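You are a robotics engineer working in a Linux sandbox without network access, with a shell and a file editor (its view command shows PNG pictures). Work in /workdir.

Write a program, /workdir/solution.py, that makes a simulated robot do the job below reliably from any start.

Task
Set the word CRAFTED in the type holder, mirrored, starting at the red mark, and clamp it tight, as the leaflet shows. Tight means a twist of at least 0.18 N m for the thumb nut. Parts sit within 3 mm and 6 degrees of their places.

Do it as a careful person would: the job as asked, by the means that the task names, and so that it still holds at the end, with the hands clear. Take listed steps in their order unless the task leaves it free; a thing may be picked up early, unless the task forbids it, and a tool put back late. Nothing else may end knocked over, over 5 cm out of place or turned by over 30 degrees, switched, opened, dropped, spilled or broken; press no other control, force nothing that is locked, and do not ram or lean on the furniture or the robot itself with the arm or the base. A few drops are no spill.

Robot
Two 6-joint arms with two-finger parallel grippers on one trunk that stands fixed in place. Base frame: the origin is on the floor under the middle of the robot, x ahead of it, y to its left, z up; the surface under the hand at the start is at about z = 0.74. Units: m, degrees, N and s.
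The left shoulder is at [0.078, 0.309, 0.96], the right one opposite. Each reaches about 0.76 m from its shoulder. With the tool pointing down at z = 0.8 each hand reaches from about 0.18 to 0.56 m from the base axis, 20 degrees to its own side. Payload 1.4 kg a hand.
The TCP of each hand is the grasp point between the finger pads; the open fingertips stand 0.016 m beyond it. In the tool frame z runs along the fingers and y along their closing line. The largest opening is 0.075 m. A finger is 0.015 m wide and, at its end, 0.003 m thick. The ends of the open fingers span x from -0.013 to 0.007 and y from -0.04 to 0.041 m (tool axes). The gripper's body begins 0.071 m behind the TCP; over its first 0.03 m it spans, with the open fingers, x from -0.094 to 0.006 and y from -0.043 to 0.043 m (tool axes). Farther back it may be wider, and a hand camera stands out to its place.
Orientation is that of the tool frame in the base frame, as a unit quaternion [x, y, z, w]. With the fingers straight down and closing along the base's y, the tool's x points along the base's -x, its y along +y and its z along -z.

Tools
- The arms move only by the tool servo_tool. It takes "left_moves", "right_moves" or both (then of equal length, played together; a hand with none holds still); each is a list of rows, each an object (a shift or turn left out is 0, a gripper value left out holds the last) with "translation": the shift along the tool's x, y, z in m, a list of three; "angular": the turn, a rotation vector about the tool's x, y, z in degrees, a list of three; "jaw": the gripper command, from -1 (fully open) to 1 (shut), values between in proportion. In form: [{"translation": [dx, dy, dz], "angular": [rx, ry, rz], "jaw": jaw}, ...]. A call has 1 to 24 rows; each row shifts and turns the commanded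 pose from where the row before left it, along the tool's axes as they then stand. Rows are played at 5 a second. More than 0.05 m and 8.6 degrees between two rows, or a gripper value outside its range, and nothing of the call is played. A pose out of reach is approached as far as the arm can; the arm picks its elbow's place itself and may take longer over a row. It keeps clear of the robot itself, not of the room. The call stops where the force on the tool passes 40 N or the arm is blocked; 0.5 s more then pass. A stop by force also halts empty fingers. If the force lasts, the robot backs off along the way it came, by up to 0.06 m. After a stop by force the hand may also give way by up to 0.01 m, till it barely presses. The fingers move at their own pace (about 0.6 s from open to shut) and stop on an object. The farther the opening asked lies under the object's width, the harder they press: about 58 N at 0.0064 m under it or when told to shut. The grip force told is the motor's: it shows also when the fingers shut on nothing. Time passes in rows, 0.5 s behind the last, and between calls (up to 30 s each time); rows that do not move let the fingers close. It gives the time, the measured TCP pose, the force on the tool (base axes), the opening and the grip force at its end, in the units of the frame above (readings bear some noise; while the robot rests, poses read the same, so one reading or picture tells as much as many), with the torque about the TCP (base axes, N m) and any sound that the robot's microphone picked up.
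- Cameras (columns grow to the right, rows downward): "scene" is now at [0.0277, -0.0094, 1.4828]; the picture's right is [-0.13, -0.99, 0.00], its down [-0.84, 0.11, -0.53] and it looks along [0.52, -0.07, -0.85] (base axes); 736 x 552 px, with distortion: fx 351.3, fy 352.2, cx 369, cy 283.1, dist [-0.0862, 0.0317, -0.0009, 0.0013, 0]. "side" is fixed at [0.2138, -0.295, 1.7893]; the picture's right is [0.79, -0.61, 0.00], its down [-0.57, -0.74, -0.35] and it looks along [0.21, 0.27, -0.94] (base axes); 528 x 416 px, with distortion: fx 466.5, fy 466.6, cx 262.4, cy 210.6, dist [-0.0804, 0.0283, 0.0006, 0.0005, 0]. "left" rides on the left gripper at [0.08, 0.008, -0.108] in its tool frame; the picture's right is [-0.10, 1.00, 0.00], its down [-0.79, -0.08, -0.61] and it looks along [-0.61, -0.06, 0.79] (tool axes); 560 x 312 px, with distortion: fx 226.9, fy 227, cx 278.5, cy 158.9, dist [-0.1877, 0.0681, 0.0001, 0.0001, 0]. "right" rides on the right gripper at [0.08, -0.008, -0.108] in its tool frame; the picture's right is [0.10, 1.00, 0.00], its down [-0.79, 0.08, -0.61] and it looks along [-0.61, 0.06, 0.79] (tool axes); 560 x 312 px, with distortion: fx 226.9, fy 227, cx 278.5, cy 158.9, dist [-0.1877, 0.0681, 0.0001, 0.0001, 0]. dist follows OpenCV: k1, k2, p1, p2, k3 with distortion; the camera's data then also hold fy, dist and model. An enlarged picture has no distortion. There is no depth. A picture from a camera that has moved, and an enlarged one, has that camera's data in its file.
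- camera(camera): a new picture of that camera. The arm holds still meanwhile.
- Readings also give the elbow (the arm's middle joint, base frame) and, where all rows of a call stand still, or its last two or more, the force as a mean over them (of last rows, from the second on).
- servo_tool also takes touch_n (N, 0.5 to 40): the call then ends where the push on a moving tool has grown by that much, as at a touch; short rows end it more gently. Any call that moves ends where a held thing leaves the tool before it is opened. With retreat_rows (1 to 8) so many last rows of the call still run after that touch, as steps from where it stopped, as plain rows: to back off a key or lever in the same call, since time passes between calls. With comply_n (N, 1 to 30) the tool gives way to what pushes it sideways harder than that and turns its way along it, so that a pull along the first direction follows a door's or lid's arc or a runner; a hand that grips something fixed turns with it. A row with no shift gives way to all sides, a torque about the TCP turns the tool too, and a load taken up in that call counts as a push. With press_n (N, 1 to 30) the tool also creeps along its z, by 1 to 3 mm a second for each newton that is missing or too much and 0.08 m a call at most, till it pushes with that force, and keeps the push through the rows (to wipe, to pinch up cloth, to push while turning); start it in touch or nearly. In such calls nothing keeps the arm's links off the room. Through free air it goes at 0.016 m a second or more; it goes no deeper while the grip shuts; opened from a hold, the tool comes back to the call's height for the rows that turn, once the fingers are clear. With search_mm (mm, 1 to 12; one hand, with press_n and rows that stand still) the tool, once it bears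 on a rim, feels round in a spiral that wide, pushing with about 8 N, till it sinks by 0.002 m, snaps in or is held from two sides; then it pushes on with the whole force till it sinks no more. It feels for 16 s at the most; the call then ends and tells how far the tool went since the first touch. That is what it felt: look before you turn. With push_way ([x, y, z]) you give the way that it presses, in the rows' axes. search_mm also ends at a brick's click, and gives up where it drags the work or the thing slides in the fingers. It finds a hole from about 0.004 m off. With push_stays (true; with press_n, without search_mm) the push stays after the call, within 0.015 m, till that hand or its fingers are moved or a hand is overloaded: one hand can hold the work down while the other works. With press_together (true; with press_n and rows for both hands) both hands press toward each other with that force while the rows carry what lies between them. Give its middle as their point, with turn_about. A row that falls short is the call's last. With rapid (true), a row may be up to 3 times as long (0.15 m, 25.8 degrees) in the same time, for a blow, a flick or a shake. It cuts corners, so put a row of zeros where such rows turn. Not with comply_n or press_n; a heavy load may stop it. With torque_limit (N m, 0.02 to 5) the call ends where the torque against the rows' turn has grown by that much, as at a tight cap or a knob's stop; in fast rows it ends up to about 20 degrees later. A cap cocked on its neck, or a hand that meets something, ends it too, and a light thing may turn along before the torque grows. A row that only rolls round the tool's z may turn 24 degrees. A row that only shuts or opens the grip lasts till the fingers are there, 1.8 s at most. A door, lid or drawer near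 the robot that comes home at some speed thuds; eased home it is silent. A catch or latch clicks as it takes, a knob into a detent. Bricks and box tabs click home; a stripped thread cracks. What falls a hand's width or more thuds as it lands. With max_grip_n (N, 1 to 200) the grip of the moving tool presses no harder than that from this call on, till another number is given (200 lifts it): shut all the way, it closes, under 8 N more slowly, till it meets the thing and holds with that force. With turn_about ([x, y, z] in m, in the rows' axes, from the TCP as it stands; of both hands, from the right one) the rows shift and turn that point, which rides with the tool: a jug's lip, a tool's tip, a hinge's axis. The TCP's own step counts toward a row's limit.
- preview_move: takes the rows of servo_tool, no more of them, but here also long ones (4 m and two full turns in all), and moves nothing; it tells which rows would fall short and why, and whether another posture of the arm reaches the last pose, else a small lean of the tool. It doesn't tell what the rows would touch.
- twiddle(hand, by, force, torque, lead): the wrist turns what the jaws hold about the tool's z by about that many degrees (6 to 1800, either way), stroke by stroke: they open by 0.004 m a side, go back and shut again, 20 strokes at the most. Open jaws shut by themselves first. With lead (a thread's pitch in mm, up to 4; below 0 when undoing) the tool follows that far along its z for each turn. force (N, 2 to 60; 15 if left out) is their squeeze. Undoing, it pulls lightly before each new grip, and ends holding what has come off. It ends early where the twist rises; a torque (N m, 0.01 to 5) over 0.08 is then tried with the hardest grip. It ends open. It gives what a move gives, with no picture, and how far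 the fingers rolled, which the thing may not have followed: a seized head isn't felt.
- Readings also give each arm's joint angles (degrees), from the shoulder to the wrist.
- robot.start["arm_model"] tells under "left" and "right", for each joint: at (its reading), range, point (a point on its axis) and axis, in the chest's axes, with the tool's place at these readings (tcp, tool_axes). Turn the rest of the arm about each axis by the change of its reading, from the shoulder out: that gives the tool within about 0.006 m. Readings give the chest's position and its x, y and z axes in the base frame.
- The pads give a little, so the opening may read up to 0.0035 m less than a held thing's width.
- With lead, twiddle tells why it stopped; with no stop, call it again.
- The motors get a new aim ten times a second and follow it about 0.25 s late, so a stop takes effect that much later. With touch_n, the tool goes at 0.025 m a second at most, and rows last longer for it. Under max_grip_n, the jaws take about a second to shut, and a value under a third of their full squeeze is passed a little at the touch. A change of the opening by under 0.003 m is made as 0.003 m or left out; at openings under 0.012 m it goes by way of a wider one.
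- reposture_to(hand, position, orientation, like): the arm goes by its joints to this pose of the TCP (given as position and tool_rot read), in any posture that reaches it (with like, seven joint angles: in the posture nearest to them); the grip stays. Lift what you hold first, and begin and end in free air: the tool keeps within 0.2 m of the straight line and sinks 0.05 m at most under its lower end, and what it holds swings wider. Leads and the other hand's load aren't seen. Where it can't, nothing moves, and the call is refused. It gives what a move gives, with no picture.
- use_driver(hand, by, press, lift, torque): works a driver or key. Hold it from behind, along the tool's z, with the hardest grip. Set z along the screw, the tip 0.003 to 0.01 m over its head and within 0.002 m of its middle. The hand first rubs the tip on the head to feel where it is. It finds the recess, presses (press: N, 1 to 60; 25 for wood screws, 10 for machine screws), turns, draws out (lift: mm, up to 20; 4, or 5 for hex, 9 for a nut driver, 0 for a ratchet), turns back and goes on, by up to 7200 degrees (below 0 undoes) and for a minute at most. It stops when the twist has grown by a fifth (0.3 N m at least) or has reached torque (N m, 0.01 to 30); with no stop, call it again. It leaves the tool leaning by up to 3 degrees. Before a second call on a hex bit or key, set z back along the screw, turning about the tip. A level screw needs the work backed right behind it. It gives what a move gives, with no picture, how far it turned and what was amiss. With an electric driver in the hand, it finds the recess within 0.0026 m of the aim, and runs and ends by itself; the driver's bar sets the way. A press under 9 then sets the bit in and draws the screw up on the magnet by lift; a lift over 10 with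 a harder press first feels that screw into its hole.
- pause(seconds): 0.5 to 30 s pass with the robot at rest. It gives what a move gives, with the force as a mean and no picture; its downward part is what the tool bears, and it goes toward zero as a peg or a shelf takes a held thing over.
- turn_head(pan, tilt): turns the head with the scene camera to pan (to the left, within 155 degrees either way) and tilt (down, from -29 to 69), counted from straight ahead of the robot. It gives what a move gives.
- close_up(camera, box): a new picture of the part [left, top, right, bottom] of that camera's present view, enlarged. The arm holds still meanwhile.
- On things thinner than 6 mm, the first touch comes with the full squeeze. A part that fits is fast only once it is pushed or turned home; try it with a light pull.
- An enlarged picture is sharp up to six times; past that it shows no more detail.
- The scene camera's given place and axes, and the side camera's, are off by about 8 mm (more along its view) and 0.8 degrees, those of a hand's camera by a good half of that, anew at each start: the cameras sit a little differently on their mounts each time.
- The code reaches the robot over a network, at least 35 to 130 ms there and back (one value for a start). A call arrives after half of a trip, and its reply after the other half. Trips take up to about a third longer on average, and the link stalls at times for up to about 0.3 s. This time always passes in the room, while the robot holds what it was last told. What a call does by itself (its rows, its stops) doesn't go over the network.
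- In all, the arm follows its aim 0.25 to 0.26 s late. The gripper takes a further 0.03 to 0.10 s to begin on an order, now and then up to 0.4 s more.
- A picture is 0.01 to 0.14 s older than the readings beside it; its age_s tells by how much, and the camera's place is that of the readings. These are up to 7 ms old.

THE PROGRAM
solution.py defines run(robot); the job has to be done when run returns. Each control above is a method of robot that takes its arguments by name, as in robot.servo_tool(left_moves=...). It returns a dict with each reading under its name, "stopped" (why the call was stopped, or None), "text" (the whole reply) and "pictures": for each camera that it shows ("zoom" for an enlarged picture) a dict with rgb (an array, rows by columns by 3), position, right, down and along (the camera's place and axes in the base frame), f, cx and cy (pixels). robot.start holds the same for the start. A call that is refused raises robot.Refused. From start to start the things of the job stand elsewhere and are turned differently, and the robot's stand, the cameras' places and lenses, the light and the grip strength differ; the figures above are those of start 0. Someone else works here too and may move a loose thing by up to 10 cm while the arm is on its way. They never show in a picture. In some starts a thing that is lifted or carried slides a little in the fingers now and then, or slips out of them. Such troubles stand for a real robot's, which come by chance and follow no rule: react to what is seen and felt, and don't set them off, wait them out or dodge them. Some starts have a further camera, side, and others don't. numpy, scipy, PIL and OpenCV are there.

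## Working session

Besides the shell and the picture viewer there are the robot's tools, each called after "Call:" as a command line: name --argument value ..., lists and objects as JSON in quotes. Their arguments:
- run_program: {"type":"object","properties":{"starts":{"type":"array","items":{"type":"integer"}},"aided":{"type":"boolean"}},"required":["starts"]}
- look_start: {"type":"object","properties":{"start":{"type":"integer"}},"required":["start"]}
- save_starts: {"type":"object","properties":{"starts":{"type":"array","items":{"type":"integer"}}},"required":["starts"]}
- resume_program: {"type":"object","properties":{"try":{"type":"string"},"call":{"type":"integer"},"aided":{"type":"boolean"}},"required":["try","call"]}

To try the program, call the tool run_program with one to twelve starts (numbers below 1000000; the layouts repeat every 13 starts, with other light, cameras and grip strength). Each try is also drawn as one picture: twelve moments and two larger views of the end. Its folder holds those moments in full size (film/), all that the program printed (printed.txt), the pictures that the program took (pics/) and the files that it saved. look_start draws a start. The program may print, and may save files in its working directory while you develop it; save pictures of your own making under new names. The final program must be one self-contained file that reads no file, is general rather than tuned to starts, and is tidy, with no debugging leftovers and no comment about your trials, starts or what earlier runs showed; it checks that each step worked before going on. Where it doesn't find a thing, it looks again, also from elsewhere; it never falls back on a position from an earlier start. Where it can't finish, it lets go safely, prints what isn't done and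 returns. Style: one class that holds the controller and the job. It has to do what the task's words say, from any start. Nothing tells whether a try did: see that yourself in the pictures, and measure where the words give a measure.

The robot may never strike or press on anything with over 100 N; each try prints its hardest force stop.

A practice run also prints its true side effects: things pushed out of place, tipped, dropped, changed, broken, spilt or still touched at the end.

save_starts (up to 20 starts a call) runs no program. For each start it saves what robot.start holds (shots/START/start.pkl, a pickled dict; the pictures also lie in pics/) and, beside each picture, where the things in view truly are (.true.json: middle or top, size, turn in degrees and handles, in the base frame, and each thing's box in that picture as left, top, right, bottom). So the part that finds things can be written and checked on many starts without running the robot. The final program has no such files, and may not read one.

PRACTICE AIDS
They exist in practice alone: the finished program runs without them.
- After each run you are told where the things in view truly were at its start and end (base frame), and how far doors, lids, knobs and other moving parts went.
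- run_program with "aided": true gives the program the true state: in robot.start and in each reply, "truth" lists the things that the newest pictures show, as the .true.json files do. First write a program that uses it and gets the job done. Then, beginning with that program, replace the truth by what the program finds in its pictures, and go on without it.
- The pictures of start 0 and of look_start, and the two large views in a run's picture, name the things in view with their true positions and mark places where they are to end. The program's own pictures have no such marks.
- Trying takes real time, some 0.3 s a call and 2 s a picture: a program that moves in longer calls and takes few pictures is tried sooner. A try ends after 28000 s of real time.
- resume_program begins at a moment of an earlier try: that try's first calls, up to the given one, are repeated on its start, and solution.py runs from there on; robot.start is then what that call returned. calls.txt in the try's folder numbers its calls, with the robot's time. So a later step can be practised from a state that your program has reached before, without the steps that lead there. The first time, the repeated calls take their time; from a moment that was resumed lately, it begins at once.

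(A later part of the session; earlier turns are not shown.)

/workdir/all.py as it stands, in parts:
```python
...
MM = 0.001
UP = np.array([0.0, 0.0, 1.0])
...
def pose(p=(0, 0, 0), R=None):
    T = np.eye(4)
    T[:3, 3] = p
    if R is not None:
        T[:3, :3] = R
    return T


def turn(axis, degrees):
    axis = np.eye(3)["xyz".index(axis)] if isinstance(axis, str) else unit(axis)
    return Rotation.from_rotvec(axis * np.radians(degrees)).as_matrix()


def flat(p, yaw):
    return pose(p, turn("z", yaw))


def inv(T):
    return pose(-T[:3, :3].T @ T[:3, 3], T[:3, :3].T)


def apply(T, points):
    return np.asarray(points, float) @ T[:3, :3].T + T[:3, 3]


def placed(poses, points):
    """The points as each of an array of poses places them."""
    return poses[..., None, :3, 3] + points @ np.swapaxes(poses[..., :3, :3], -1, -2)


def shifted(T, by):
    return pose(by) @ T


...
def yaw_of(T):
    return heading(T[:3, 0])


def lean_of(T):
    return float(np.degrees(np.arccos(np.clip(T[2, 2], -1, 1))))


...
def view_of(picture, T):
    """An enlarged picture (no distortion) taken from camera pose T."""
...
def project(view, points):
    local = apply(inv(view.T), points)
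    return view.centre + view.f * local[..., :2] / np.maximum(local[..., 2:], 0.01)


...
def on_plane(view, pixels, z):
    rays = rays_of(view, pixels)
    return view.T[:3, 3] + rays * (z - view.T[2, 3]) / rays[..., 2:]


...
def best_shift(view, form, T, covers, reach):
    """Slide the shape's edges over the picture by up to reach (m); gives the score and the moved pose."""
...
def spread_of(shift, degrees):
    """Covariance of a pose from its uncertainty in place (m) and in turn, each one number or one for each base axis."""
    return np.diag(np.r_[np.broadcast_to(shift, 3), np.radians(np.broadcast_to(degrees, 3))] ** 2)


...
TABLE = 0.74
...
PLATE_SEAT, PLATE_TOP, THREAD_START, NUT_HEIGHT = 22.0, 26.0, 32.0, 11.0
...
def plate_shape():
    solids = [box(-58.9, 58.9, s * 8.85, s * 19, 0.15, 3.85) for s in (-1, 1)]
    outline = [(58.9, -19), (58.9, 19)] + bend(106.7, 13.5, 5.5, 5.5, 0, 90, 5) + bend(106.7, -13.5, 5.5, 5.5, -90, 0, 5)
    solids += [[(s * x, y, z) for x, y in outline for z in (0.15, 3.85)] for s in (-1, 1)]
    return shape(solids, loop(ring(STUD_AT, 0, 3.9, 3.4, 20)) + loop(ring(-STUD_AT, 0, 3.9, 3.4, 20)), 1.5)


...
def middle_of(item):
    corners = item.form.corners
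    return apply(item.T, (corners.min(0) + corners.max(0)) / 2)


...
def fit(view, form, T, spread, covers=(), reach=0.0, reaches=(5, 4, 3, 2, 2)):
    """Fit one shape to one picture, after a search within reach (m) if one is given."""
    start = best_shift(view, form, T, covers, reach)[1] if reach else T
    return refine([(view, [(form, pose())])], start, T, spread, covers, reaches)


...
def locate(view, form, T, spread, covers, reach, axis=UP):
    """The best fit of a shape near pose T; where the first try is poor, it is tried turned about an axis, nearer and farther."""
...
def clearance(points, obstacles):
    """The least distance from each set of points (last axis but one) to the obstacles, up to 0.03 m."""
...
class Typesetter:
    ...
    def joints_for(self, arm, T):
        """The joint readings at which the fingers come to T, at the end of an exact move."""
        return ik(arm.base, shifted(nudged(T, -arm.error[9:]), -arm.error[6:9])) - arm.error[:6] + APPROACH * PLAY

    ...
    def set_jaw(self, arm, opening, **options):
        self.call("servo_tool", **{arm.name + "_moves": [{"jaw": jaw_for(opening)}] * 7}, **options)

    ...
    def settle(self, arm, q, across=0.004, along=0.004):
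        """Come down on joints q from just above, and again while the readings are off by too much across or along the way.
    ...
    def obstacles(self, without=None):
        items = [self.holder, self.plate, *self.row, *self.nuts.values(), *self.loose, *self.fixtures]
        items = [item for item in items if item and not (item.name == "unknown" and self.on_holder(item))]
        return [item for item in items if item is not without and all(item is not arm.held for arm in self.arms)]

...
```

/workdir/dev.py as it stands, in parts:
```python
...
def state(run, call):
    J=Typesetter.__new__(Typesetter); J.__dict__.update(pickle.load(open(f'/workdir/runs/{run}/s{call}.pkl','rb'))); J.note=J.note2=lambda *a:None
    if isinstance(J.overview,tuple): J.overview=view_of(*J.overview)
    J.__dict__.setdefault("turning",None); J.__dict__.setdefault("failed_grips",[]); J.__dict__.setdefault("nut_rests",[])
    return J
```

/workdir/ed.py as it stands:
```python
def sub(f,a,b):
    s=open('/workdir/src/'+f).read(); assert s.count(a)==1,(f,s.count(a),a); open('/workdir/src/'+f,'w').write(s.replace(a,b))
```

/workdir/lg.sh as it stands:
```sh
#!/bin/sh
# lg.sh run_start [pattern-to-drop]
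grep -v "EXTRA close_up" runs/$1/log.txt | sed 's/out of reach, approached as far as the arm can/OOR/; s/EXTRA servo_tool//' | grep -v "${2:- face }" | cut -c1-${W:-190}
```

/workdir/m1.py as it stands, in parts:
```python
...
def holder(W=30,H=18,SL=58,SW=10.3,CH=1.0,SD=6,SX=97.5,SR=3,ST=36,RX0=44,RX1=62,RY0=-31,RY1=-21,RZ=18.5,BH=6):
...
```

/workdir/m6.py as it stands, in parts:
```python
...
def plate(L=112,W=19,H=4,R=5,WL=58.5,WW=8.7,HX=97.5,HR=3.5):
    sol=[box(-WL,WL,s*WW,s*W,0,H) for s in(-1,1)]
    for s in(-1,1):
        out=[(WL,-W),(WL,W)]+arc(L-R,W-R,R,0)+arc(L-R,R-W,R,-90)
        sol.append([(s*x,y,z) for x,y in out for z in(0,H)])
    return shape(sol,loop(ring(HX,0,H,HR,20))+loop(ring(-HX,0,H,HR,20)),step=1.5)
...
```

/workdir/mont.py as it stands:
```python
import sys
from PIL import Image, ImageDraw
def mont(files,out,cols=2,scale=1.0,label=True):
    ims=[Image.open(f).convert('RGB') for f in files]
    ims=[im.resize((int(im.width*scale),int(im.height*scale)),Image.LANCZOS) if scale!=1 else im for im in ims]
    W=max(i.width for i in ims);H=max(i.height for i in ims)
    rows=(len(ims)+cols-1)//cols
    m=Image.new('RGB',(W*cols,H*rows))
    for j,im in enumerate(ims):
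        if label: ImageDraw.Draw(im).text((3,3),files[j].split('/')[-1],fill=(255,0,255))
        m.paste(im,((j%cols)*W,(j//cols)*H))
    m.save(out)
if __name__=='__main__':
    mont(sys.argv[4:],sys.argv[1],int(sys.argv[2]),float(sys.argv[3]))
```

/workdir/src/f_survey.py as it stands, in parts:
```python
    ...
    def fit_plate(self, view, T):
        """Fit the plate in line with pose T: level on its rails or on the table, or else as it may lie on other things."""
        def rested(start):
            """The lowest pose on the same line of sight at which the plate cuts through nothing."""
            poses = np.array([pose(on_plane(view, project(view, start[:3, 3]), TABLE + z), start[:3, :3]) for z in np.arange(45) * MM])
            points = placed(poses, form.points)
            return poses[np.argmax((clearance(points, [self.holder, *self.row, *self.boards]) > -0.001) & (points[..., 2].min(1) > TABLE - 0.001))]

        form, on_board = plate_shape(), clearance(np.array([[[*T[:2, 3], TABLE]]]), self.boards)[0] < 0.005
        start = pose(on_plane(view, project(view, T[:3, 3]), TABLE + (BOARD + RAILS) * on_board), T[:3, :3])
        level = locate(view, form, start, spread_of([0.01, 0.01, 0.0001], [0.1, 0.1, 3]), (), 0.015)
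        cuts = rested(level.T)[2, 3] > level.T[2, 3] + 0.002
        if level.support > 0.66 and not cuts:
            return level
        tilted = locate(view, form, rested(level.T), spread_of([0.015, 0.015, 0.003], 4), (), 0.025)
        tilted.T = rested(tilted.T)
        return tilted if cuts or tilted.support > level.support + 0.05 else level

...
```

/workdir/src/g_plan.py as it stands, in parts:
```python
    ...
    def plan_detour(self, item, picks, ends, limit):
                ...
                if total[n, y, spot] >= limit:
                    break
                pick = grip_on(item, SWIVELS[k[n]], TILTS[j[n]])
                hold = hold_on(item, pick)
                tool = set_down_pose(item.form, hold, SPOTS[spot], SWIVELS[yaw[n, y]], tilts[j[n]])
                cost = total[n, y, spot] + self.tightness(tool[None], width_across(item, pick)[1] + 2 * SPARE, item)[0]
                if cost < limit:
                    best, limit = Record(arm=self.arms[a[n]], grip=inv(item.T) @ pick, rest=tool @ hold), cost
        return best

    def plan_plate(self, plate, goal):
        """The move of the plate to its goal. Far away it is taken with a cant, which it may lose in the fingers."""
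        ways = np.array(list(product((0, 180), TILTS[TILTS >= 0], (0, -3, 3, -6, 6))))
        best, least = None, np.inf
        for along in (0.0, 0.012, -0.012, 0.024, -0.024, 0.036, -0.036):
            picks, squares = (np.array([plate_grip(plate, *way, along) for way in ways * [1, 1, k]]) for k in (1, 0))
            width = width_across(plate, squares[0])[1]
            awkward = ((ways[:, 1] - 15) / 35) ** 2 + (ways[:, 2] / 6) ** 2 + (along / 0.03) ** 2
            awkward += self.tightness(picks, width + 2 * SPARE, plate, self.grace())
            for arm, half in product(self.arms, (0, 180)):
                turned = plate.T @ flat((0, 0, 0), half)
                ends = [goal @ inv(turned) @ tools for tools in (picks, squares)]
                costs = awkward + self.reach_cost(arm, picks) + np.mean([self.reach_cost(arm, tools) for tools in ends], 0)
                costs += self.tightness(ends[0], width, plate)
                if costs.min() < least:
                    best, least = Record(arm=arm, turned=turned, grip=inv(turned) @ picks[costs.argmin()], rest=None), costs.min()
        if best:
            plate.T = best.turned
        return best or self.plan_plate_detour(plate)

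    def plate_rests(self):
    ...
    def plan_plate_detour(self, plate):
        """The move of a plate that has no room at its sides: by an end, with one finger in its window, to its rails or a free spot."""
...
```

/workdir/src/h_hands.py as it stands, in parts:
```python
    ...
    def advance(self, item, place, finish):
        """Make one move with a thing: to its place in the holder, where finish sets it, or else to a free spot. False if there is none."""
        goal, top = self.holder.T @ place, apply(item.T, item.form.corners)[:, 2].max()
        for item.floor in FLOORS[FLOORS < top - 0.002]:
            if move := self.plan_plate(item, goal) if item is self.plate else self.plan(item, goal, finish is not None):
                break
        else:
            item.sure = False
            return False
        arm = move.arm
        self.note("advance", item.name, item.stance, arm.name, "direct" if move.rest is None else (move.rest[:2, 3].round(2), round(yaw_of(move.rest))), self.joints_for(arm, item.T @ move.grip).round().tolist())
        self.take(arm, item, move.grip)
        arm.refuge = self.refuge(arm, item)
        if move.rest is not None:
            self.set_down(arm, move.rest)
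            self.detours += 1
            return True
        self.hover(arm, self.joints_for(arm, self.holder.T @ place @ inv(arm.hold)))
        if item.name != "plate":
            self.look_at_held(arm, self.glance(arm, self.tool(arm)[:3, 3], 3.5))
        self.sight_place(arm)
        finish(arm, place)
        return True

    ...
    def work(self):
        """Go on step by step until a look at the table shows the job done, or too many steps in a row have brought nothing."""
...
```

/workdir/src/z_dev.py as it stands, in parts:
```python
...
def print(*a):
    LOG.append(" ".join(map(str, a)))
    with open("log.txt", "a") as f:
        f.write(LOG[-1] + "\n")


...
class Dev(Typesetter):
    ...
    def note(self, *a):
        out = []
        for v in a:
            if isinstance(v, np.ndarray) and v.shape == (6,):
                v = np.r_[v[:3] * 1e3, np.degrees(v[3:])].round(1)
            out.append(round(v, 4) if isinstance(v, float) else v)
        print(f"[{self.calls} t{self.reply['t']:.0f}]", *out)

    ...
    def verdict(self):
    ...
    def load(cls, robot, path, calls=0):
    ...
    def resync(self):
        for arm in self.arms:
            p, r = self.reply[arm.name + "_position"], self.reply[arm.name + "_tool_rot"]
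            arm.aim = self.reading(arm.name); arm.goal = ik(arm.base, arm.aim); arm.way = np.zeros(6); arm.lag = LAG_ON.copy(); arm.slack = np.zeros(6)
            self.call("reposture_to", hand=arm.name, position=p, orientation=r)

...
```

```bash
cd /workdir; W=200 ./lg.sh 045_start46 | grep -B4 -A6 "advance plate"; python3 - <<'EOF'
from dev import *
L=[l for l in open('runs/045_start46/log.txt') if 'advance plate' in l]
c=int(L[0][1:].split()[0]); J=state('045_start46',c)
print([(i.name,middle_of(i).round(3),i.support) for i in J.obstacles()], J.plate.T, J.stalls)
EOF
```

```text
[472 t948] line_up spacer [-0.5  0.2 14.8 -0.2  0.2 -0.1]
[473 t951] lowered 0.0004
[482 t963] row spacer 0.76 -1.4 -0.5
[482 t963] survey 6 []
[482 t963] advance plate upright right direct [-6.0, 67.0, 49.0, 61.0, -13.0, 88.0]
[492 t996] take plate [-0.7 -3.7 -0.4]
[494 t1000] take plate [ 0.9 -0.7  1. ]
[503 t1023] line_up plate [ 0.3 -0.3 18.  -0.2 -0.3 -0.1]
[506 t1032] line_up plate [-0.1  0.6 14.6  0.  -0.2  0.2]
[513 t1055] line_up plate [ 0.2 -0.5 14.4 -0.4 -0.4  0.1]
[515 t1058] lowered 0.0111 [-0.9  1.7 12.2 -0.1 -0.2 -0. ]
[('holder', array([ 0.528, -0.068,  0.759]), 0.0), ('plate', array([ 0.59 , -0.336,  0.748]), 0.0), ('C', array([ 0.529, -0.118,  0.765]), 0.0), ('R', array([ 0.529, -0.104,  0.765]), 0.0), ('A', array([ 0.529, -0.087,  0.765]), 0.0), ('F', array([ 0.529, -0.073,  0.765]), 0.0), ('T', array([ 0.529, -0.06 ,  0.765]), 0.0), ('E', array([ 0.529, -0.046,  0.765]), 0.0), ('D', array([ 0.529, -0.031,  0.765]), 0.0), ('spacer', array([ 0.529, -0.017,  0.762]), 0.0), ('nut', array([ 0.424, -0.186,  0.745]), 0.5731054913063004), ('nut', array([ 0.514, -0.326,  0.751]), 0.6852597981269971), ('G', array([0.529, 0.203, 0.761]), 1.013312578201294), ('P', array([0.476, 0.214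, 0.761]), 0.9172173738479614), ('leaflet', array([ 0.882, -0.06 ,  0.865]), 0.0), ('duster', array([0.57 , 0.458, 0.757]), 0.0), ('board', array([0.531, 0.205, 0.743]), 0.0), ('board', array([ 0.551, -0.332,  0.743]), 0.0)] [[-0.0307  0.9995 -0.0071  0.5899]
 [-0.9995 -0.0307 -0.0028 -0.3361]
 [-0.003   0.007   1.      0.746 ]
 [ 0.      0.      0.      1.    ]] 1
```

```bash
cd /workdir; python3 - <<'EOF'
from ed import sub
sub('g_plan.py', "        return best or self.plan_plate_detour(plate)\n", "        return best\n")
sub('g_plan.py', 'ends = [goal @ inv(turned) @ tools for tools in (picks, squares)]', 'ends = [shifted(goal, 0.003 * UP) @ inv(turned) @ tools for tools in (picks, squares)]')
sub('h_hands.py', '''        else:
            item.sure = False
            return False
''', '''        else:
            move = self.plan_plate_detour(item) if item is self.plate else None
        if move is None:
            item.sure = False
            return False
''')
sub('f_survey.py', "return tilted if cuts or tilted.support > level.support + 0.05 else level", "return tilted if cuts or tilted.support > level.support + 0.05 and lean_of(tilted.T) > 1.5 else level")
EOF
cat > exp_fall.tpl <<'EOF'


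class Done(Exception):
    pass


class Fall(Dev):
    def survey(self):
        super().survey()
        self.note("PLATE", self.plate_on, self.plate and (middle_of(self.plate).round(3).tolist(), round(yaw_of(self.plate.T)), round(lean_of(self.plate.T))), [(t["centre"], t.get("yaw"), t.get("tilt")) for t in self.truth if t["name"] == "clamp plate"])
        if self.plate_on or STOP:
            raise Done


def run(robot):
    J = Fall.load(robot, "051_start47/held.pkl")
    J.calls = 0
    J.resync()
    arm = J.arms[1]
    dx, dy, dz, cant, yaw = DROP
    T = J.holder.T @ pose(np.array([dx, dy, 36 + dz]) * MM, turn("z", yaw) @ turn("x", cant))
    q = J.joints_for(arm, T @ inv(arm.hold))
    q[2] = max(q[2], 22)
    J.settle(arm, q, 0.004, 0.006)
    J.set_jaw(arm, arm.opening + 0.012)
    arm.held = None
    with suppress(Done):
        J.work()
    J.verdict()
EOF
cat > mkf.sh <<'EOF'
#!/bin/sh
sed "s#DROP#$1#; s#STOP#${2:-False}#" exp_fall.tpl > exp_tmp.py && ./mk.sh exp_tmp.py
EOF
chmod +x mkf.sh; ./mkf.sh "0, 12, 30, -8, 0" True
```

```text
(no output)
```

Call:
resume_program --try "051_start47" --call 494 --aided true

```text
start 47: the program ran to its end; ended at 1092 s after 13 calls; force stops 0; side effects: none; picture: runs/052_start47/film.png
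truly, at the start (base frame, m): type holder middle [0.536, 0.023, 0.758], turned -94.0 degrees; brass letter c middle [0.521, 0.315, 0.761], turned -39.0 degrees; brass letter r middle [0.654, 0.286, 0.748], turned -173.0 degrees; brass letter a middle [0.422, 0.146, 0.755], turned 36.0 degrees; brass letter f middle [0.6, 0.166, 0.761], turned -113.0 degrees; brass letter t middle [0.54, 0.203, 0.761], turned 89.0 degrees; brass letter e middle [0.403, 0.275, 0.755], turned -11.0 degrees; brass letter d middle [0.603, 0.241, 0.761], turned -1.0 degrees; blank spacer middle [0.45, -0.101, 0.752], turned -166.0 degrees; clamp plate middle [0.574, -0.256, 0.756], turned -85.0 degrees; thumb nut middle [0.504, -0.258, 0.751], turned 95.0 degrees; thumb nut middle [0.365, -0.126, 0.745], turned -15.0 degrees; clamp plate board middle [0.539, -0.26, 0.747], turned -85.0 degrees; yellow duster middle [0.541, 0.534, 0.75], its own corners [[0.682, 0.457, 0.741], [0.616, 0.642, 0.741], [0.437, 0.636, 0.743], [0.431, 0.46, 0.741]], 58% lying open; brass letter p middle [0.487, 0.265, 0.761], turned 89.0 degrees; brass letter g middle [0.54, 0.265, 0.761], turned -94.0 degrees
truly, at the end (base frame, m): type holder middle [0.536, 0.023, 0.758], turned -94.0 degrees; brass letter c middle [0.533, -0.028, 0.765], turned -94.0 degrees; brass letter r middle [0.534, -0.013, 0.765], turned -94.0 degrees; brass letter a middle [0.535, 0.003, 0.765], turned -94.0 degrees; brass letter f middle [0.536, 0.018, 0.765], turned -94.0 degrees; brass letter t middle [0.537, 0.031, 0.765], turned -94.0 degrees; brass letter e middle [0.538, 0.045, 0.765], turned -94.0 degrees; brass letter d middle [0.539, 0.06, 0.765], turned -94.0 degrees; blank spacer middle [0.54, 0.074, 0.762],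 turned 86.0 degrees; clamp plate middle [0.499, -0.003, 0.757], turned -94.0 degrees; thumb nut middle [0.504, -0.258, 0.751], turned 95.0 degrees; thumb nut middle [0.365, -0.126, 0.745], turned -15.0 degrees; brass letter p middle [0.487, 0.265, 0.761], turned 89.0 degrees; yellow duster middle [0.541, 0.534, 0.75], its own corners [[0.682, 0.457, 0.741], [0.616, 0.642, 0.741], [0.437, 0.636, 0.743], [0.431, 0.46, 0.741]], 58% lying open; brass letter g middle [0.54, 0.265, 0.761], turned -94.0 degrees; letter board middle [0.54, 0.265, 0.743], turned -90.0 degrees
cpu 13; setbacks 0:  []
```

```bash
cd /workdir; d=$(ls runs | tail -1); echo $d; W=200 ./lg.sh $d
```

```text
052_start47
[11 t1080] stud 1 0.12 30.5
[11 t1080] stud -1 0.2 34.2
[12 t1080] PLATE True ([0.537, 0.027, 0.764], -93, 0) [([0.499, -0.003, 0.757], -94.0, 60)]
[13 t1080] end c(51,1,25) r(36,1,25) a(20,0,25) f(5,0,25) t(-8,0,25) e(-22,0,25) d(-37,0,25) spacer(-51,0,22)
```

```bash
cd /workdir; ./mkf.sh "[(0,0,30,-6,0),(2,-8,25,3,1),(0,-14,30,8,0),(-5,4,40,0,-3),(60,5,20,0,4),(3,-3,10,-5,0)][len([d for d in __import__('os').listdir('/workdir/runs') if d[:3] > '052' and __import__('os').path.exists('/workdir/runs/'+d+'/log.txt')]) % 6]" True; ls runs/052_start47 runs/052_start47/pics
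```

```text
runs/052_start47:
calls.txt
film
film.png
log.txt
looks.pkl
moves.pkl
pics
printed.txt
s12.pkl
solution.py
v0012_survey.jpg

runs/052_start47/pics:
561_zoom.json
561_zoom.png
562_zoom.json
562_zoom.png
563_zoom.json
563_zoom.png
564_zoom.json
564_zoom.png
```

Call:
resume_program --try "051_start47" --call 494 --aided true

```text
start 47: the program ran to its end; ended at 1069 s after 11 calls; force stops 0; side effects: none; picture: runs/053_start47/film.png
truly, at the start (base frame, m): type holder middle [0.536, 0.023, 0.758], turned -94.0 degrees; brass letter c middle [0.521, 0.315, 0.761], turned -39.0 degrees; brass letter r middle [0.654, 0.286, 0.748], turned -173.0 degrees; brass letter a middle [0.422, 0.146, 0.755], turned 36.0 degrees; brass letter f middle [0.6, 0.166, 0.761], turned -113.0 degrees; brass letter t middle [0.54, 0.203, 0.761], turned 89.0 degrees; brass letter e middle [0.403, 0.275, 0.755], turned -11.0 degrees; brass letter d middle [0.603, 0.241, 0.761], turned -1.0 degrees; blank spacer middle [0.45, -0.101, 0.752], turned -166.0 degrees; clamp plate middle [0.574, -0.256, 0.756], turned -85.0 degrees; thumb nut middle [0.504, -0.258, 0.751], turned 95.0 degrees; thumb nut middle [0.365, -0.126, 0.745], turned -15.0 degrees; clamp plate board middle [0.539, -0.26, 0.747], turned -85.0 degrees; yellow duster middle [0.541, 0.534, 0.75], its own corners [[0.682, 0.457, 0.741], [0.616, 0.642, 0.741], [0.437, 0.636, 0.743], [0.431, 0.46, 0.741]], 58% lying open; brass letter p middle [0.487, 0.265, 0.761], turned 89.0 degrees; brass letter g middle [0.54, 0.265, 0.761], turned -94.0 degrees
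truly, at the end (base frame, m): type holder middle [0.536, 0.023, 0.758], turned -94.0 degrees; brass letter c middle [0.533, -0.028, 0.765], turned -94.0 degrees; brass letter r middle [0.534, -0.013, 0.765], turned -94.0 degrees; brass letter a middle [0.536, 0.003, 0.765], turned -94.0 degrees; brass letter f middle [0.536, 0.018, 0.765], turned -94.0 degrees; brass letter t middle [0.537, 0.031, 0.765], turned -94.0 degrees; brass letter e middle [0.538, 0.044, 0.765], turned -94.0 degrees; brass letter d middle [0.539, 0.06, 0.765], turned -94.0 degrees; blank spacer middle [0.54, 0.074, 0.762], turned 86.0 degrees; clamp plate middle [0.481, 0.005, 0.742], turned -94.0 degrees; thumb nut middle [0.504, -0.258, 0.751], turned 95.0 degrees; thumb nut middle [0.365, -0.126, 0.745], turned -15.0 degrees; brass letter p middle [0.487, 0.265, 0.761], turned 89.0 degrees; yellow duster middle [0.541, 0.534, 0.75], its own corners [[0.682, 0.457, 0.741], [0.616, 0.642, 0.741], [0.437, 0.636, 0.743], [0.431, 0.46, 0.741]], 58% lying open; brass letter g middle [0.54, 0.265, 0.761], turned -94.0 degrees; letter board middle [0.54, 0.265, 0.743], turned -90.0 degrees
cpu 1; setbacks 0:  []
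```

Call:
resume_program --try "051_start47" --call 494 --aided true

```text
start 47: the program ran to its end; ended at 1083 s after 11 calls; force stops 0; side effects: none; picture: runs/054_start47/film.png
truly, at the start (base frame, m): type holder middle [0.536, 0.023, 0.758], turned -94.0 degrees; brass letter c middle [0.521, 0.315, 0.761], turned -39.0 degrees; brass letter r middle [0.654, 0.286, 0.748], turned -173.0 degrees; brass letter a middle [0.422, 0.146, 0.755], turned 36.0 degrees; brass letter f middle [0.6, 0.166, 0.761], turned -113.0 degrees; brass letter t middle [0.54, 0.203, 0.761], turned 89.0 degrees; brass letter e middle [0.403, 0.275, 0.755], turned -11.0 degrees; brass letter d middle [0.603, 0.241, 0.761], turned -1.0 degrees; blank spacer middle [0.45, -0.101, 0.752], turned -166.0 degrees; clamp plate middle [0.574, -0.256, 0.756], turned -85.0 degrees; thumb nut middle [0.504, -0.258, 0.751], turned 95.0 degrees; thumb nut middle [0.365, -0.126, 0.745], turned -15.0 degrees; clamp plate board middle [0.539, -0.26, 0.747], turned -85.0 degrees; yellow duster middle [0.541, 0.534, 0.75], its own corners [[0.682, 0.457, 0.741], [0.616, 0.642, 0.741], [0.437, 0.636, 0.743], [0.431, 0.46, 0.741]], 58% lying open; brass letter p middle [0.487, 0.265, 0.761], turned 89.0 degrees; brass letter g middle [0.54, 0.265, 0.761], turned -94.0 degrees
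truly, at the end (base frame, m): type holder middle [0.536, 0.023, 0.758], turned -94.0 degrees; brass letter c middle [0.533, -0.028, 0.765], turned -94.0 degrees; brass letter r middle [0.534, -0.013, 0.765], turned -94.0 degrees; brass letter a middle [0.535, 0.003, 0.765], turned -94.0 degrees; brass letter f middle [0.536, 0.018, 0.765], turned -94.0 degrees; brass letter t middle [0.537, 0.031, 0.765], turned -94.0 degrees; brass letter e middle [0.538, 0.044, 0.765], turned -94.0 degrees; brass letter d middle [0.539, 0.06, 0.765], turned -94.0 degrees; blank spacer middle [0.54, 0.074, 0.762], turned 86.0 degrees; clamp plate middle [0.529, 0.023, 0.776], turned -92.0 degrees; thumb nut middle [0.504, -0.258, 0.751], turned 95.0 degrees; thumb nut middle [0.365, -0.126, 0.745], turned -15.0 degrees; brass letter p middle [0.487, 0.265, 0.761], turned 89.0 degrees; yellow duster middle [0.541, 0.534, 0.75], its own corners [[0.682, 0.457, 0.741], [0.616, 0.642, 0.741], [0.437, 0.636, 0.743], [0.431, 0.46, 0.741]], 58% lying open; brass letter g middle [0.54, 0.265, 0.761], turned -94.0 degrees; letter board middle [0.54, 0.265, 0.743], turned -90.0 degrees
cpu 12; setbacks 0:  []
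```

```bash
cd /workdir; grep -h "PLATE\| plate " runs/05[2-9]_start47/log.txt
```

```text
[12 t1080] PLATE True ([0.537, 0.027, 0.764], -93, 0) [([0.499, -0.003, 0.757], -94.0, 60)]
[9 t1068] plate 0.22 0.86 0.74 0.0
[10 t1068] PLATE False ([0.481, 0.009, 0.742], -94, 0) [([0.481, 0.005, 0.742], -94.0, 0)]
[10 t1072] PLATE False None [([0.529, 0.023, 0.776], -92.0, 40)]
```

Call:
resume_program --try "051_start47" --call 494 --aided true

```text
start 47: the program ran to its end; ended at 1086 s after 12 calls; force stops 0; side effects: none; picture: runs/055_start47/film.png
truly, at the start (base frame, m): type holder middle [0.536, 0.023, 0.758], turned -94.0 degrees; brass letter c middle [0.521, 0.315, 0.761], turned -39.0 degrees; brass letter r middle [0.654, 0.286, 0.748], turned -173.0 degrees; brass letter a middle [0.422, 0.146, 0.755], turned 36.0 degrees; brass letter f middle [0.6, 0.166, 0.761], turned -113.0 degrees; brass letter t middle [0.54, 0.203, 0.761], turned 89.0 degrees; brass letter e middle [0.403, 0.275, 0.755], turned -11.0 degrees; brass letter d middle [0.603, 0.241, 0.761], turned -1.0 degrees; blank spacer middle [0.45, -0.101, 0.752], turned -166.0 degrees; clamp plate middle [0.574, -0.256, 0.756], turned -85.0 degrees; thumb nut middle [0.504, -0.258, 0.751], turned 95.0 degrees; thumb nut middle [0.365, -0.126, 0.745], turned -15.0 degrees; clamp plate board middle [0.539, -0.26, 0.747], turned -85.0 degrees; yellow duster middle [0.541, 0.534, 0.75], its own corners [[0.682, 0.457, 0.741], [0.616, 0.642, 0.741], [0.437, 0.636, 0.743], [0.431, 0.46, 0.741]], 58% lying open; brass letter p middle [0.487, 0.265, 0.761], turned 89.0 degrees; brass letter g middle [0.54, 0.265, 0.761], turned -94.0 degrees
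truly, at the end (base frame, m): type holder middle [0.536, 0.023, 0.758], turned -94.0 degrees; brass letter c middle [0.533, -0.028, 0.765], turned -94.0 degrees; brass letter r middle [0.534, -0.013, 0.765], turned -94.0 degrees; brass letter a middle [0.535, 0.003, 0.765], turned -94.0 degrees; brass letter f middle [0.536, 0.018, 0.765], turned -94.0 degrees; brass letter t middle [0.537, 0.031, 0.765], turned -94.0 degrees; brass letter e middle [0.538, 0.044, 0.765], turned -94.0 degrees; brass letter d middle [0.539, 0.06, 0.765], turned -94.0 degrees; blank spacer middle [0.54, 0.074, 0.762], turned 86.0 degrees; clamp plate middle [0.523, 0.03, 0.777], turned -95.0 degrees; thumb nut middle [0.504, -0.258, 0.751], turned 95.0 degrees; thumb nut middle [0.365, -0.126, 0.745], turned -15.0 degrees; brass letter p middle [0.487, 0.265, 0.761], turned 89.0 degrees; yellow duster middle [0.541, 0.534, 0.75], its own corners [[0.682, 0.457, 0.741], [0.616, 0.642, 0.741], [0.437, 0.636, 0.743], [0.431, 0.46, 0.741]], 58% lying open; brass letter g middle [0.54, 0.265, 0.761], turned -94.0 degrees; letter board middle [0.54, 0.265, 0.743], turned -90.0 degrees
cpu 15; setbacks 0:  []
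```

Call:
resume_program --try "051_start47" --call 494 --aided true

```text
start 47: the program ran to its end; ended at 1088 s after 12 calls; force stops 0; side effects: none; picture: runs/056_start47/film.png
truly, at the start (base frame, m): type holder middle [0.536, 0.023, 0.758], turned -94.0 degrees; brass letter c middle [0.521, 0.315, 0.761], turned -39.0 degrees; brass letter r middle [0.654, 0.286, 0.748], turned -173.0 degrees; brass letter a middle [0.422, 0.146, 0.755], turned 36.0 degrees; brass letter f middle [0.6, 0.166, 0.761], turned -113.0 degrees; brass letter t middle [0.54, 0.203, 0.761], turned 89.0 degrees; brass letter e middle [0.403, 0.275, 0.755], turned -11.0 degrees; brass letter d middle [0.603, 0.241, 0.761], turned -1.0 degrees; blank spacer middle [0.45, -0.101, 0.752], turned -166.0 degrees; clamp plate middle [0.574, -0.256, 0.756], turned -85.0 degrees; thumb nut middle [0.504, -0.258, 0.751], turned 95.0 degrees; thumb nut middle [0.365, -0.126, 0.745], turned -15.0 degrees; clamp plate board middle [0.539, -0.26, 0.747], turned -85.0 degrees; yellow duster middle [0.541, 0.534, 0.75], its own corners [[0.682, 0.457, 0.741], [0.616, 0.642, 0.741], [0.437, 0.636, 0.743], [0.431, 0.46, 0.741]], 58% lying open; brass letter p middle [0.487, 0.265, 0.761], turned 89.0 degrees; brass letter g middle [0.54, 0.265, 0.761], turned -94.0 degrees
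truly, at the end (base frame, m): type holder middle [0.536, 0.023, 0.758], turned -94.0 degrees; brass letter c middle [0.533, -0.028, 0.765], turned -94.0 degrees; brass letter r middle [0.534, -0.013, 0.765], turned -94.0 degrees; brass letter a middle [0.535, 0.003, 0.765], turned -94.0 degrees; brass letter f middle [0.536, 0.018, 0.765], turned -94.0 degrees; brass letter t middle [0.537, 0.031, 0.765], turned -94.0 degrees; brass letter e middle [0.538, 0.044, 0.765], turned -94.0 degrees; brass letter d middle [0.539, 0.06, 0.765], turned -94.0 degrees; blank spacer middle [0.54, 0.074, 0.762], turned 86.0 degrees; clamp plate middle [0.528, 0.024, 0.777], turned -98.0 degrees; thumb nut middle [0.504, -0.258, 0.751], turned 95.0 degrees; thumb nut middle [0.365, -0.126, 0.745], turned -15.0 degrees; brass letter p middle [0.487, 0.265, 0.761], turned 89.0 degrees; yellow duster middle [0.541, 0.534, 0.75], its own corners [[0.682, 0.457, 0.741], [0.616, 0.642, 0.741], [0.437, 0.636, 0.743], [0.431, 0.46, 0.741]], 58% lying open; brass letter g middle [0.54, 0.265, 0.761], turned -94.0 degrees; letter board middle [0.54, 0.265, 0.743], turned -90.0 degrees
cpu 14; setbacks 0:  []
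```

Call:
resume_program --try "051_start47" --call 494 --aided true

```text
start 47: the program ran to its end; ended at 1079 s after 13 calls; force stops 0; side effects: none; picture: runs/057_start47/film.png
truly, at the start (base frame, m): type holder middle [0.536, 0.023, 0.758], turned -94.0 degrees; brass letter c middle [0.521, 0.315, 0.761], turned -39.0 degrees; brass letter r middle [0.654, 0.286, 0.748], turned -173.0 degrees; brass letter a middle [0.422, 0.146, 0.755], turned 36.0 degrees; brass letter f middle [0.6, 0.166, 0.761], turned -113.0 degrees; brass letter t middle [0.54, 0.203, 0.761], turned 89.0 degrees; brass letter e middle [0.403, 0.275, 0.755], turned -11.0 degrees; brass letter d middle [0.603, 0.241, 0.761], turned -1.0 degrees; blank spacer middle [0.45, -0.101, 0.752], turned -166.0 degrees; clamp plate middle [0.574, -0.256, 0.756], turned -85.0 degrees; thumb nut middle [0.504, -0.258, 0.751], turned 95.0 degrees; thumb nut middle [0.365, -0.126, 0.745], turned -15.0 degrees; clamp plate board middle [0.539, -0.26, 0.747], turned -85.0 degrees; yellow duster middle [0.541, 0.534, 0.75], its own corners [[0.682, 0.457, 0.741], [0.616, 0.642, 0.741], [0.437, 0.636, 0.743], [0.431, 0.46, 0.741]], 58% lying open; brass letter p middle [0.487, 0.265, 0.761], turned 89.0 degrees; brass letter g middle [0.54, 0.265, 0.761], turned -94.0 degrees
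truly, at the end (base frame, m): type holder middle [0.536, 0.023, 0.758], turned -94.0 degrees; brass letter c middle [0.533, -0.028, 0.765], turned -94.0 degrees; brass letter r middle [0.534, -0.013, 0.765], turned -94.0 degrees; brass letter a middle [0.535, 0.003, 0.765], turned -94.0 degrees; brass letter f middle [0.536, 0.018, 0.765], turned -94.0 degrees; brass letter t middle [0.537, 0.031, 0.765], turned -94.0 degrees; brass letter e middle [0.538, 0.044, 0.765], turned -94.0 degrees; brass letter d middle [0.539, 0.06, 0.765], turned -94.0 degrees; blank spacer middle [0.54, 0.074, 0.762], turned 86.0 degrees; clamp plate middle [0.587, -0.038, 0.745], turned -93.0 degrees; thumb nut middle [0.504, -0.258, 0.751], turned 95.0 degrees; thumb nut middle [0.365, -0.126, 0.745], turned -15.0 degrees; brass letter p middle [0.487, 0.265, 0.761], turned 89.0 degrees; yellow duster middle [0.541, 0.534, 0.75], its own corners [[0.682, 0.457, 0.741], [0.616, 0.642, 0.741], [0.437, 0.636, 0.743], [0.431, 0.46, 0.741]], 58% lying open; brass letter g middle [0.54, 0.265, 0.761], turned -94.0 degrees; letter board middle [0.54, 0.265, 0.743], turned -90.0 degrees
cpu 5; setbacks 0:  []
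```

Call:
resume_program --try "051_start47" --call 494 --aided true

```text
start 47: the program ran to its end; ended at 1089 s after 12 calls; force stops 0; side effects: none; picture: runs/058_start47/film.png
truly, at the start (base frame, m): type holder middle [0.536, 0.023, 0.758], turned -94.0 degrees; brass letter c middle [0.521, 0.315, 0.761], turned -39.0 degrees; brass letter r middle [0.654, 0.286, 0.748], turned -173.0 degrees; brass letter a middle [0.422, 0.146, 0.755], turned 36.0 degrees; brass letter f middle [0.6, 0.166, 0.761], turned -113.0 degrees; brass letter t middle [0.54, 0.203, 0.761], turned 89.0 degrees; brass letter e middle [0.403, 0.275, 0.755], turned -11.0 degrees; brass letter d middle [0.603, 0.241, 0.761], turned -1.0 degrees; blank spacer middle [0.45, -0.101, 0.752], turned -166.0 degrees; clamp plate middle [0.574, -0.256, 0.756], turned -85.0 degrees; thumb nut middle [0.504, -0.258, 0.751], turned 95.0 degrees; thumb nut middle [0.365, -0.126, 0.745], turned -15.0 degrees; clamp plate board middle [0.539, -0.26, 0.747], turned -85.0 degrees; yellow duster middle [0.541, 0.534, 0.75], its own corners [[0.682, 0.457, 0.741], [0.616, 0.642, 0.741], [0.437, 0.636, 0.743], [0.431, 0.46, 0.741]], 58% lying open; brass letter p middle [0.487, 0.265, 0.761], turned 89.0 degrees; brass letter g middle [0.54, 0.265, 0.761], turned -94.0 degrees
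truly, at the end (base frame, m): type holder middle [0.536, 0.023, 0.758], turned -94.0 degrees; brass letter c middle [0.533, -0.028, 0.765], turned -94.0 degrees; brass letter r middle [0.534, -0.013, 0.765], turned -94.0 degrees; brass letter a middle [0.536, 0.003, 0.765], turned -94.0 degrees; brass letter f middle [0.536, 0.018, 0.765], turned -94.0 degrees; brass letter t middle [0.537, 0.031, 0.765], turned -94.0 degrees; brass letter e middle [0.538, 0.045, 0.765], turned -94.0 degrees; brass letter d middle [0.539, 0.06, 0.765], turned -94.0 degrees; blank spacer middle [0.54, 0.074, 0.762], turned 86.0 degrees; clamp plate middle [0.5, 0.005, 0.757], turned -94.0 degrees; thumb nut middle [0.504, -0.258, 0.751], turned 95.0 degrees; thumb nut middle [0.365, -0.126, 0.745], turned -15.0 degrees; brass letter p middle [0.487, 0.265, 0.761], turned 89.0 degrees; yellow duster middle [0.541, 0.534, 0.75], its own corners [[0.682, 0.457, 0.741], [0.616, 0.642, 0.741], [0.437, 0.636, 0.743], [0.431, 0.46, 0.741]], 58% lying open; brass letter g middle [0.54, 0.265, 0.761], turned -94.0 degrees; letter board middle [0.54, 0.265, 0.743], turned -90.0 degrees
cpu 15; setbacks 0:  []
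```

```bash
cd /workdir; grep "PLATE\| plate " runs/05[2-9]_start47/log.txt | cut -c6-; python3 mont.py /tmp/m.png 3 0.8 $(for d in runs/05[2-8]_start47; do ls $d/pics/*_zoom.png | sed -n 2p; done)
```

```text
052_start47/log.txt:[12 t1080] PLATE True ([0.537, 0.027, 0.764], -93, 0) [([0.499, -0.003, 0.757], -94.0, 60)]
053_start47/log.txt:[9 t1068] plate 0.22 0.86 0.74 0.0
053_start47/log.txt:[10 t1068] PLATE False ([0.481, 0.009, 0.742], -94, 0) [([0.481, 0.005, 0.742], -94.0, 0)]
054_start47/log.txt:[10 t1072] PLATE False None [([0.529, 0.023, 0.776], -92.0, 40)]
055_start47/log.txt:[11 t1072] PLATE False None [([0.523, 0.03, 0.777], -95.0, 35)]
056_start47/log.txt:[11 t1075] PLATE False None [([0.528, 0.024, 0.777], -98.0, 35)]
057_start47/log.txt:[11 t1074] plate 0.22 0.51 0.745 1.4
057_start47/log.txt:[12 t1074] PLATE False ([0.586, -0.031, 0.747], -91, 1) [([0.587, -0.038, 0.745], -93.0, 2)]
058_start47/log.txt:[11 t1075] PLATE True ([0.537, 0.027, 0.764], -93, 0) [([0.5, 0.005, 0.757], -94.0, 60)]
```

View /tmp/m.png

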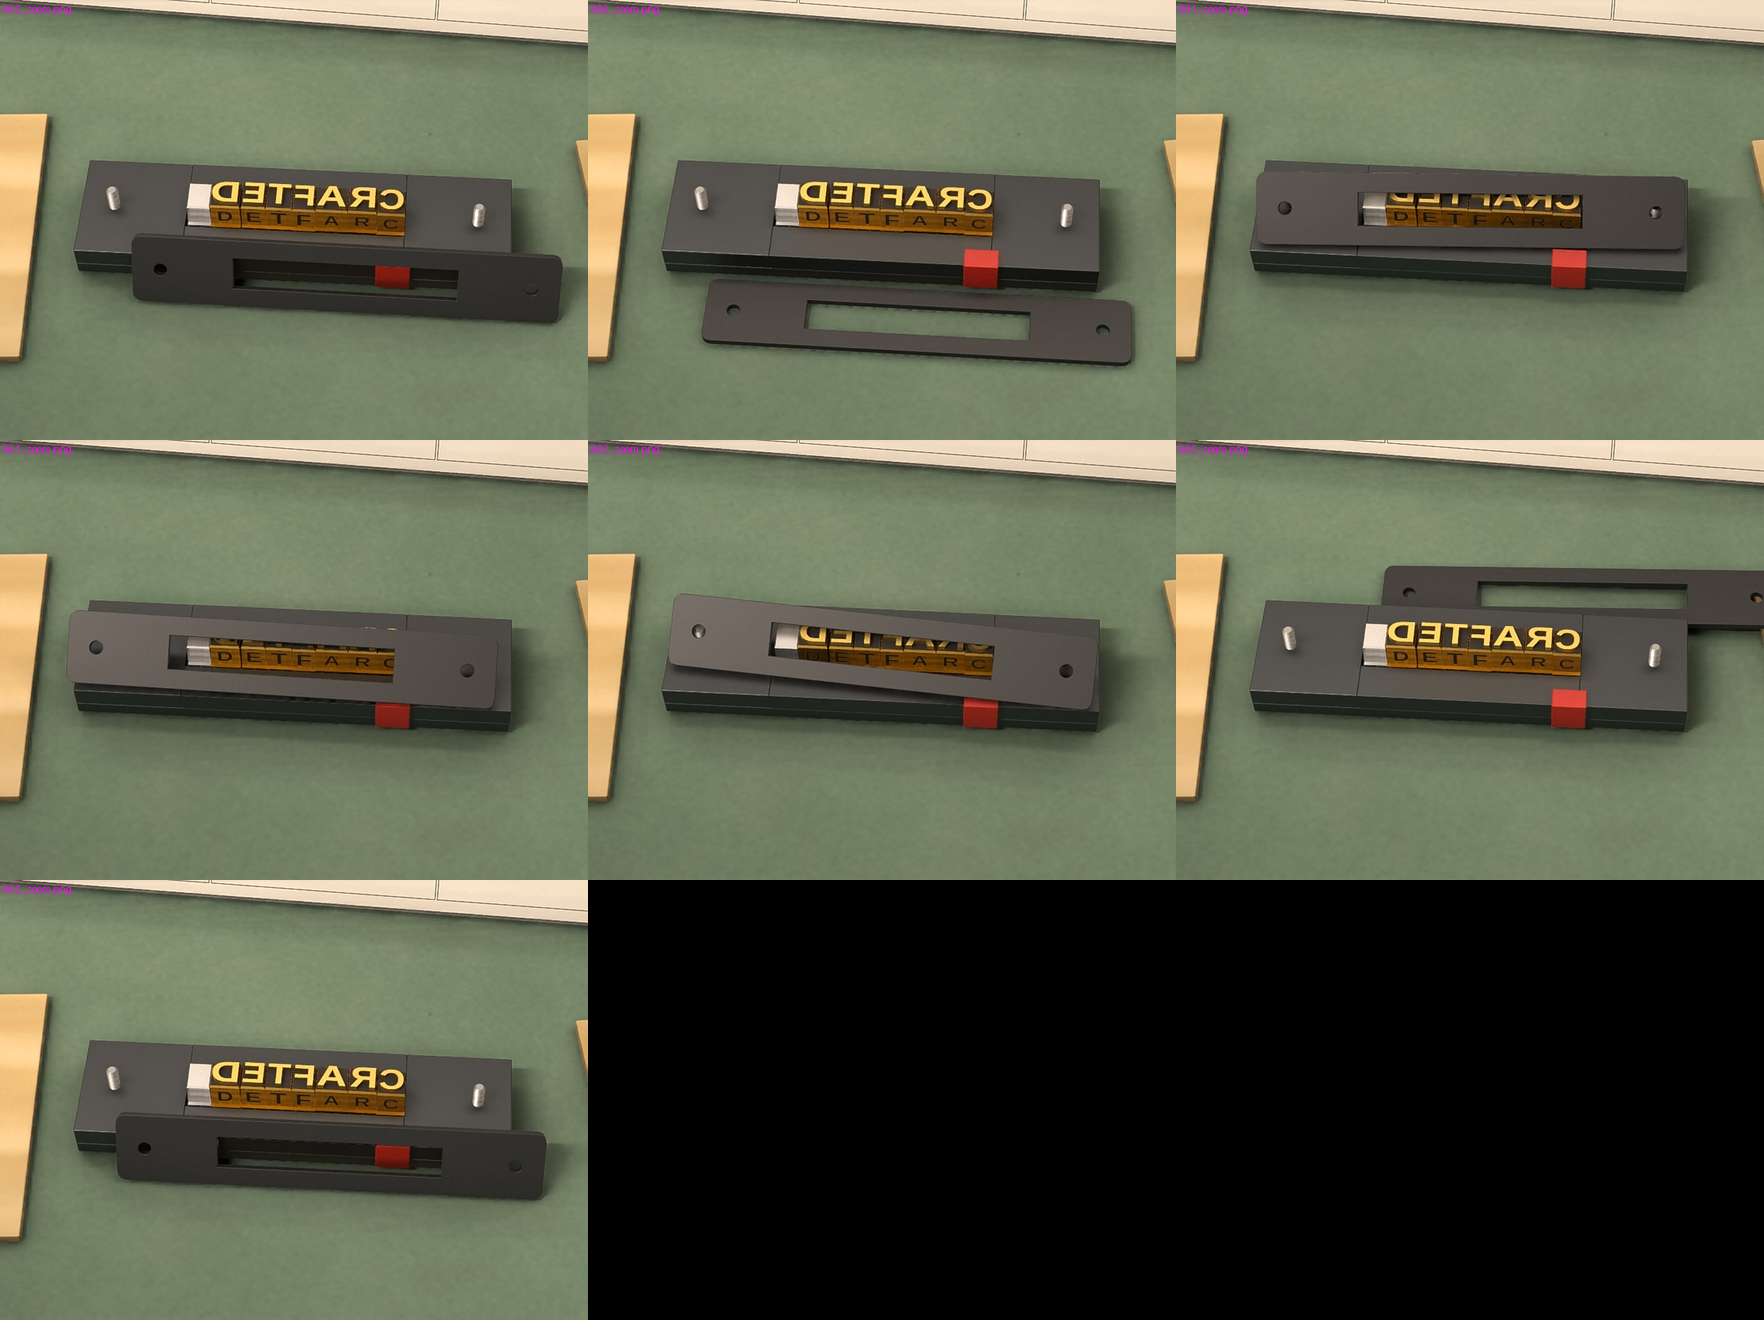

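```bash
cd /workdir; cat t17.py | head -20; cat > t23.py <<'EOF'
from dev import *
import re
def zoomview(path,T):
    j=json.load(open(path[:-4]+'.json')); j['rgb']=cv2.imread(path)[:,:,::-1]
    return view_of(j,T)
def sample_of(run):
    c=max(int(re.findall(r's(\d+)\.pkl',f)[0]) for f in glob.glob(f'runs/{run}/s*.pkl'))
    J=state(run,c); pics=sorted(glob.glob(f'runs/{run}/pics/*_zoom.png'))
    wide=zoomview(pics[0],J.head); close=zoomview(pics[1],J.head)
    covers=[(i.form,i.T) for i in J.row]
    found=locate(close,J.holder.form,J.holder.T,spread_of([0.015,0.015,0.0003],[0.3,0.3,3]),covers,0.02)
    level=flat([*found.T[:2,3],TABLE],yaw_of(found.T)); close.T=level@inv(found.T)@close.T
    tr=re.findall(r'PLATE.*(\[\(.*\)\])$',open(f'runs/{run}/log.txt').read(),re.M)[0]
    return J,wide,close,tr,found.support
def rested(J,view,start):
    form=plate_shape()
    poses = np.array([pose(on_plane(view, project(view, start[:3, 3]), TABLE + z), start[:3, :3]) for z in np.arange(50) * MM])
    points = placed(poses, form.points[::3])
    blocked = (clearance(points, [J.holder, *J.row, *J.boards]) < -0.0015) | (points[..., 2].min(1) < TABLE - 0.001)
    return poses[np.argmin(blocked)]
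def search(J,wide,close):
    form=plate_shape(); out=[]
    guesses=[best_shift(wide,form,J.holder.T@pose([0,0,0.025],turn('z',yaw)@turn('x',cant)),(),0.07) for cant in (-60,-35,0,35,60) for yaw in range(-12,13,3)]
    covers=[(i.form,i.T) for i in [J.holder,*J.row]]
    for s,T in sorted(guesses,key=lambda g:-g[0])[:10]:
        T=rested(J,close,T)
        f=locate(close,form,T,spread_of([0.01,0.01,0.002],8),covers,0.008)
        f.T=rested(J,close,f.T)
        out.append((f.support,s,f))
    return sorted(out,key=lambda o:-o[0])
if __name__=='__main__':
  ims=[]
  for run in sys.argv[1:]:
    J,wide,close,tr,hs=sample_of(run); t=time.time()
    out=search(J,wide,close)
    seat=J.holder.T@pose([0,0,PLATE_SEAT*MM])
    print(run,tr,'holder',round(hs,2),'seated',round(fit(close,plate_shape(),seat,spread_of(0.0003,0.2),[(i.form,i.T) for i in J.row],reaches=(3,2,2)).support,2),round(time.time()-t))
    for sup,s,f in out[:4]: print('   ',round(sup,2),round(s,2),f.count,apply(f.T,[0,0,.002]).round(3),round(yaw_of(f.T)),round(lean_of(f.T)))
EOF
python3 t23.py 05{2,3,4,5,6,7,8}_start47
```

```text
from dev import *
from PIL import Image
def load(run, n):
    j=json.load(open(f'runs/{run}/pics/{n:03d}_zoom.json')); j['rgb']=np.array(Image.open(f'runs/{run}/pics/{n:03d}_zoom.png').convert('RGB'))
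    return view_of(j, camera_pose(j))
if __name__=='__main__':
  ims=[]
  for run,n in (('037_start43',9),('037_start43',12),('037_start41',8),('037_start41',11)):
    v=load(run,n); s=sight_of(v,None); m=s.materials
    dark=(m.red | ~m.green & ~m.brass & (m.light < -0.12)) & s.table
    im=v.rgb[:,:,::-1].astype(np.uint8).copy()
    im2=im.copy(); im2[dark]=(255,0,255); im2[m.red]=(0,0,255); im2[m.grey&s.table&~dark]=(255,255,0)
    print(run,n,cloth_colour(v),[(b.middle.round(2),round(b.length,3),round(b.width,3)) for b in dark_bars(s,0.05)], [on_plane(v,p.mean(0),TABLE+.015).round(3) for p in blobs(m.red&s.table,20)])
    ims+= [im[150:380],im2[150:380]]
  grid(ims,2,'/tmp/m.png')
052_start47 [([0.499, -0.003, 0.757], -94.0, 60)] holder 0.67 seated 0.32 18
    0.57 0.63 637 [ 0.478 -0.003  0.758] -93 60
    0.57 0.54 712 [0.53  0.027 0.779] -96 35
    0.57 0.66 632 [ 0.474 -0.003  0.765] -91 60
    0.56 0.59 638 [0.479 0.003 0.757] -94 61
053_start47 [([0.481, 0.005, 0.742], -94.0, 0)] holder 0.82 seated 0.15 13
    0.87 0.59 806 [0.481 0.009 0.742] -94 0
    0.81 0.69 413 [0.494 0.03  0.765] -93 57
    0.8 0.61 412 [0.494 0.024 0.765] -94 57
    0.8 0.64 412 [0.492 0.024 0.767] -95 57
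054_start47 [([0.529, 0.023, 0.776], -92.0, 40)] holder 0.64 seated 0.26 13
    0.87 0.69 389 [0.493 0.027 0.766] -95 57
    0.86 0.7 354 [0.493 0.026 0.766] -92 58
    0.85 0.69 396 [0.493 0.029 0.766] -95 58
    0.83 0.67 361 [0.494 0.025 0.765] -93 57
055_start47 [([0.523, 0.03, 0.777], -95.0, 35)] holder 0.61 seated 0.14 12
    0.87 0.66 354 [0.494 0.027 0.765] -94 58
    0.86 0.71 390 [0.494 0.027 0.764] -94 58
    0.82 0.66 412 [0.492 0.026 0.768] -95 57
    0.82 0.55 601 [0.522 0.034 0.778] -93 35
056_start47 [([0.528, 0.024, 0.777], -98.0, 35)] holder 0.62 seated 0.18 10
    0.86 0.67 395 [0.493 0.026 0.766] -92 58
    0.86 0.71 394 [0.494 0.026 0.765] -93 58
    0.84 0.7 358 [0.493 0.029 0.766] -95 58
    0.84 0.67 414 [0.491 0.026 0.769] -96 57
057_start47 [([0.587, -0.038, 0.745], -93.0, 2)] holder 0.83 seated 0.17 12
    0.86 0.68 378 [0.486 0.027 0.776] -98 57
    0.86 0.66 395 [0.494 0.026 0.765] -93 57
    0.85 0.69 393 [0.493 0.026 0.766] -92 57
    0.85 0.72 398 [0.494 0.026 0.765] -93 57
058_start47 [([0.5, 0.005, 0.757], -94.0, 60)] holder 0.65 seated 0.42 16
    0.57 0.6 636 [0.476 0.006 0.763] -95 61
    0.55 0.57 463 [0.528 0.027 0.782] -97 36
    0.55 0.58 548 [0.535 0.026 0.777] -92 2
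    0.54 0.64 637 [0.479 0.012 0.758] -93 61
```

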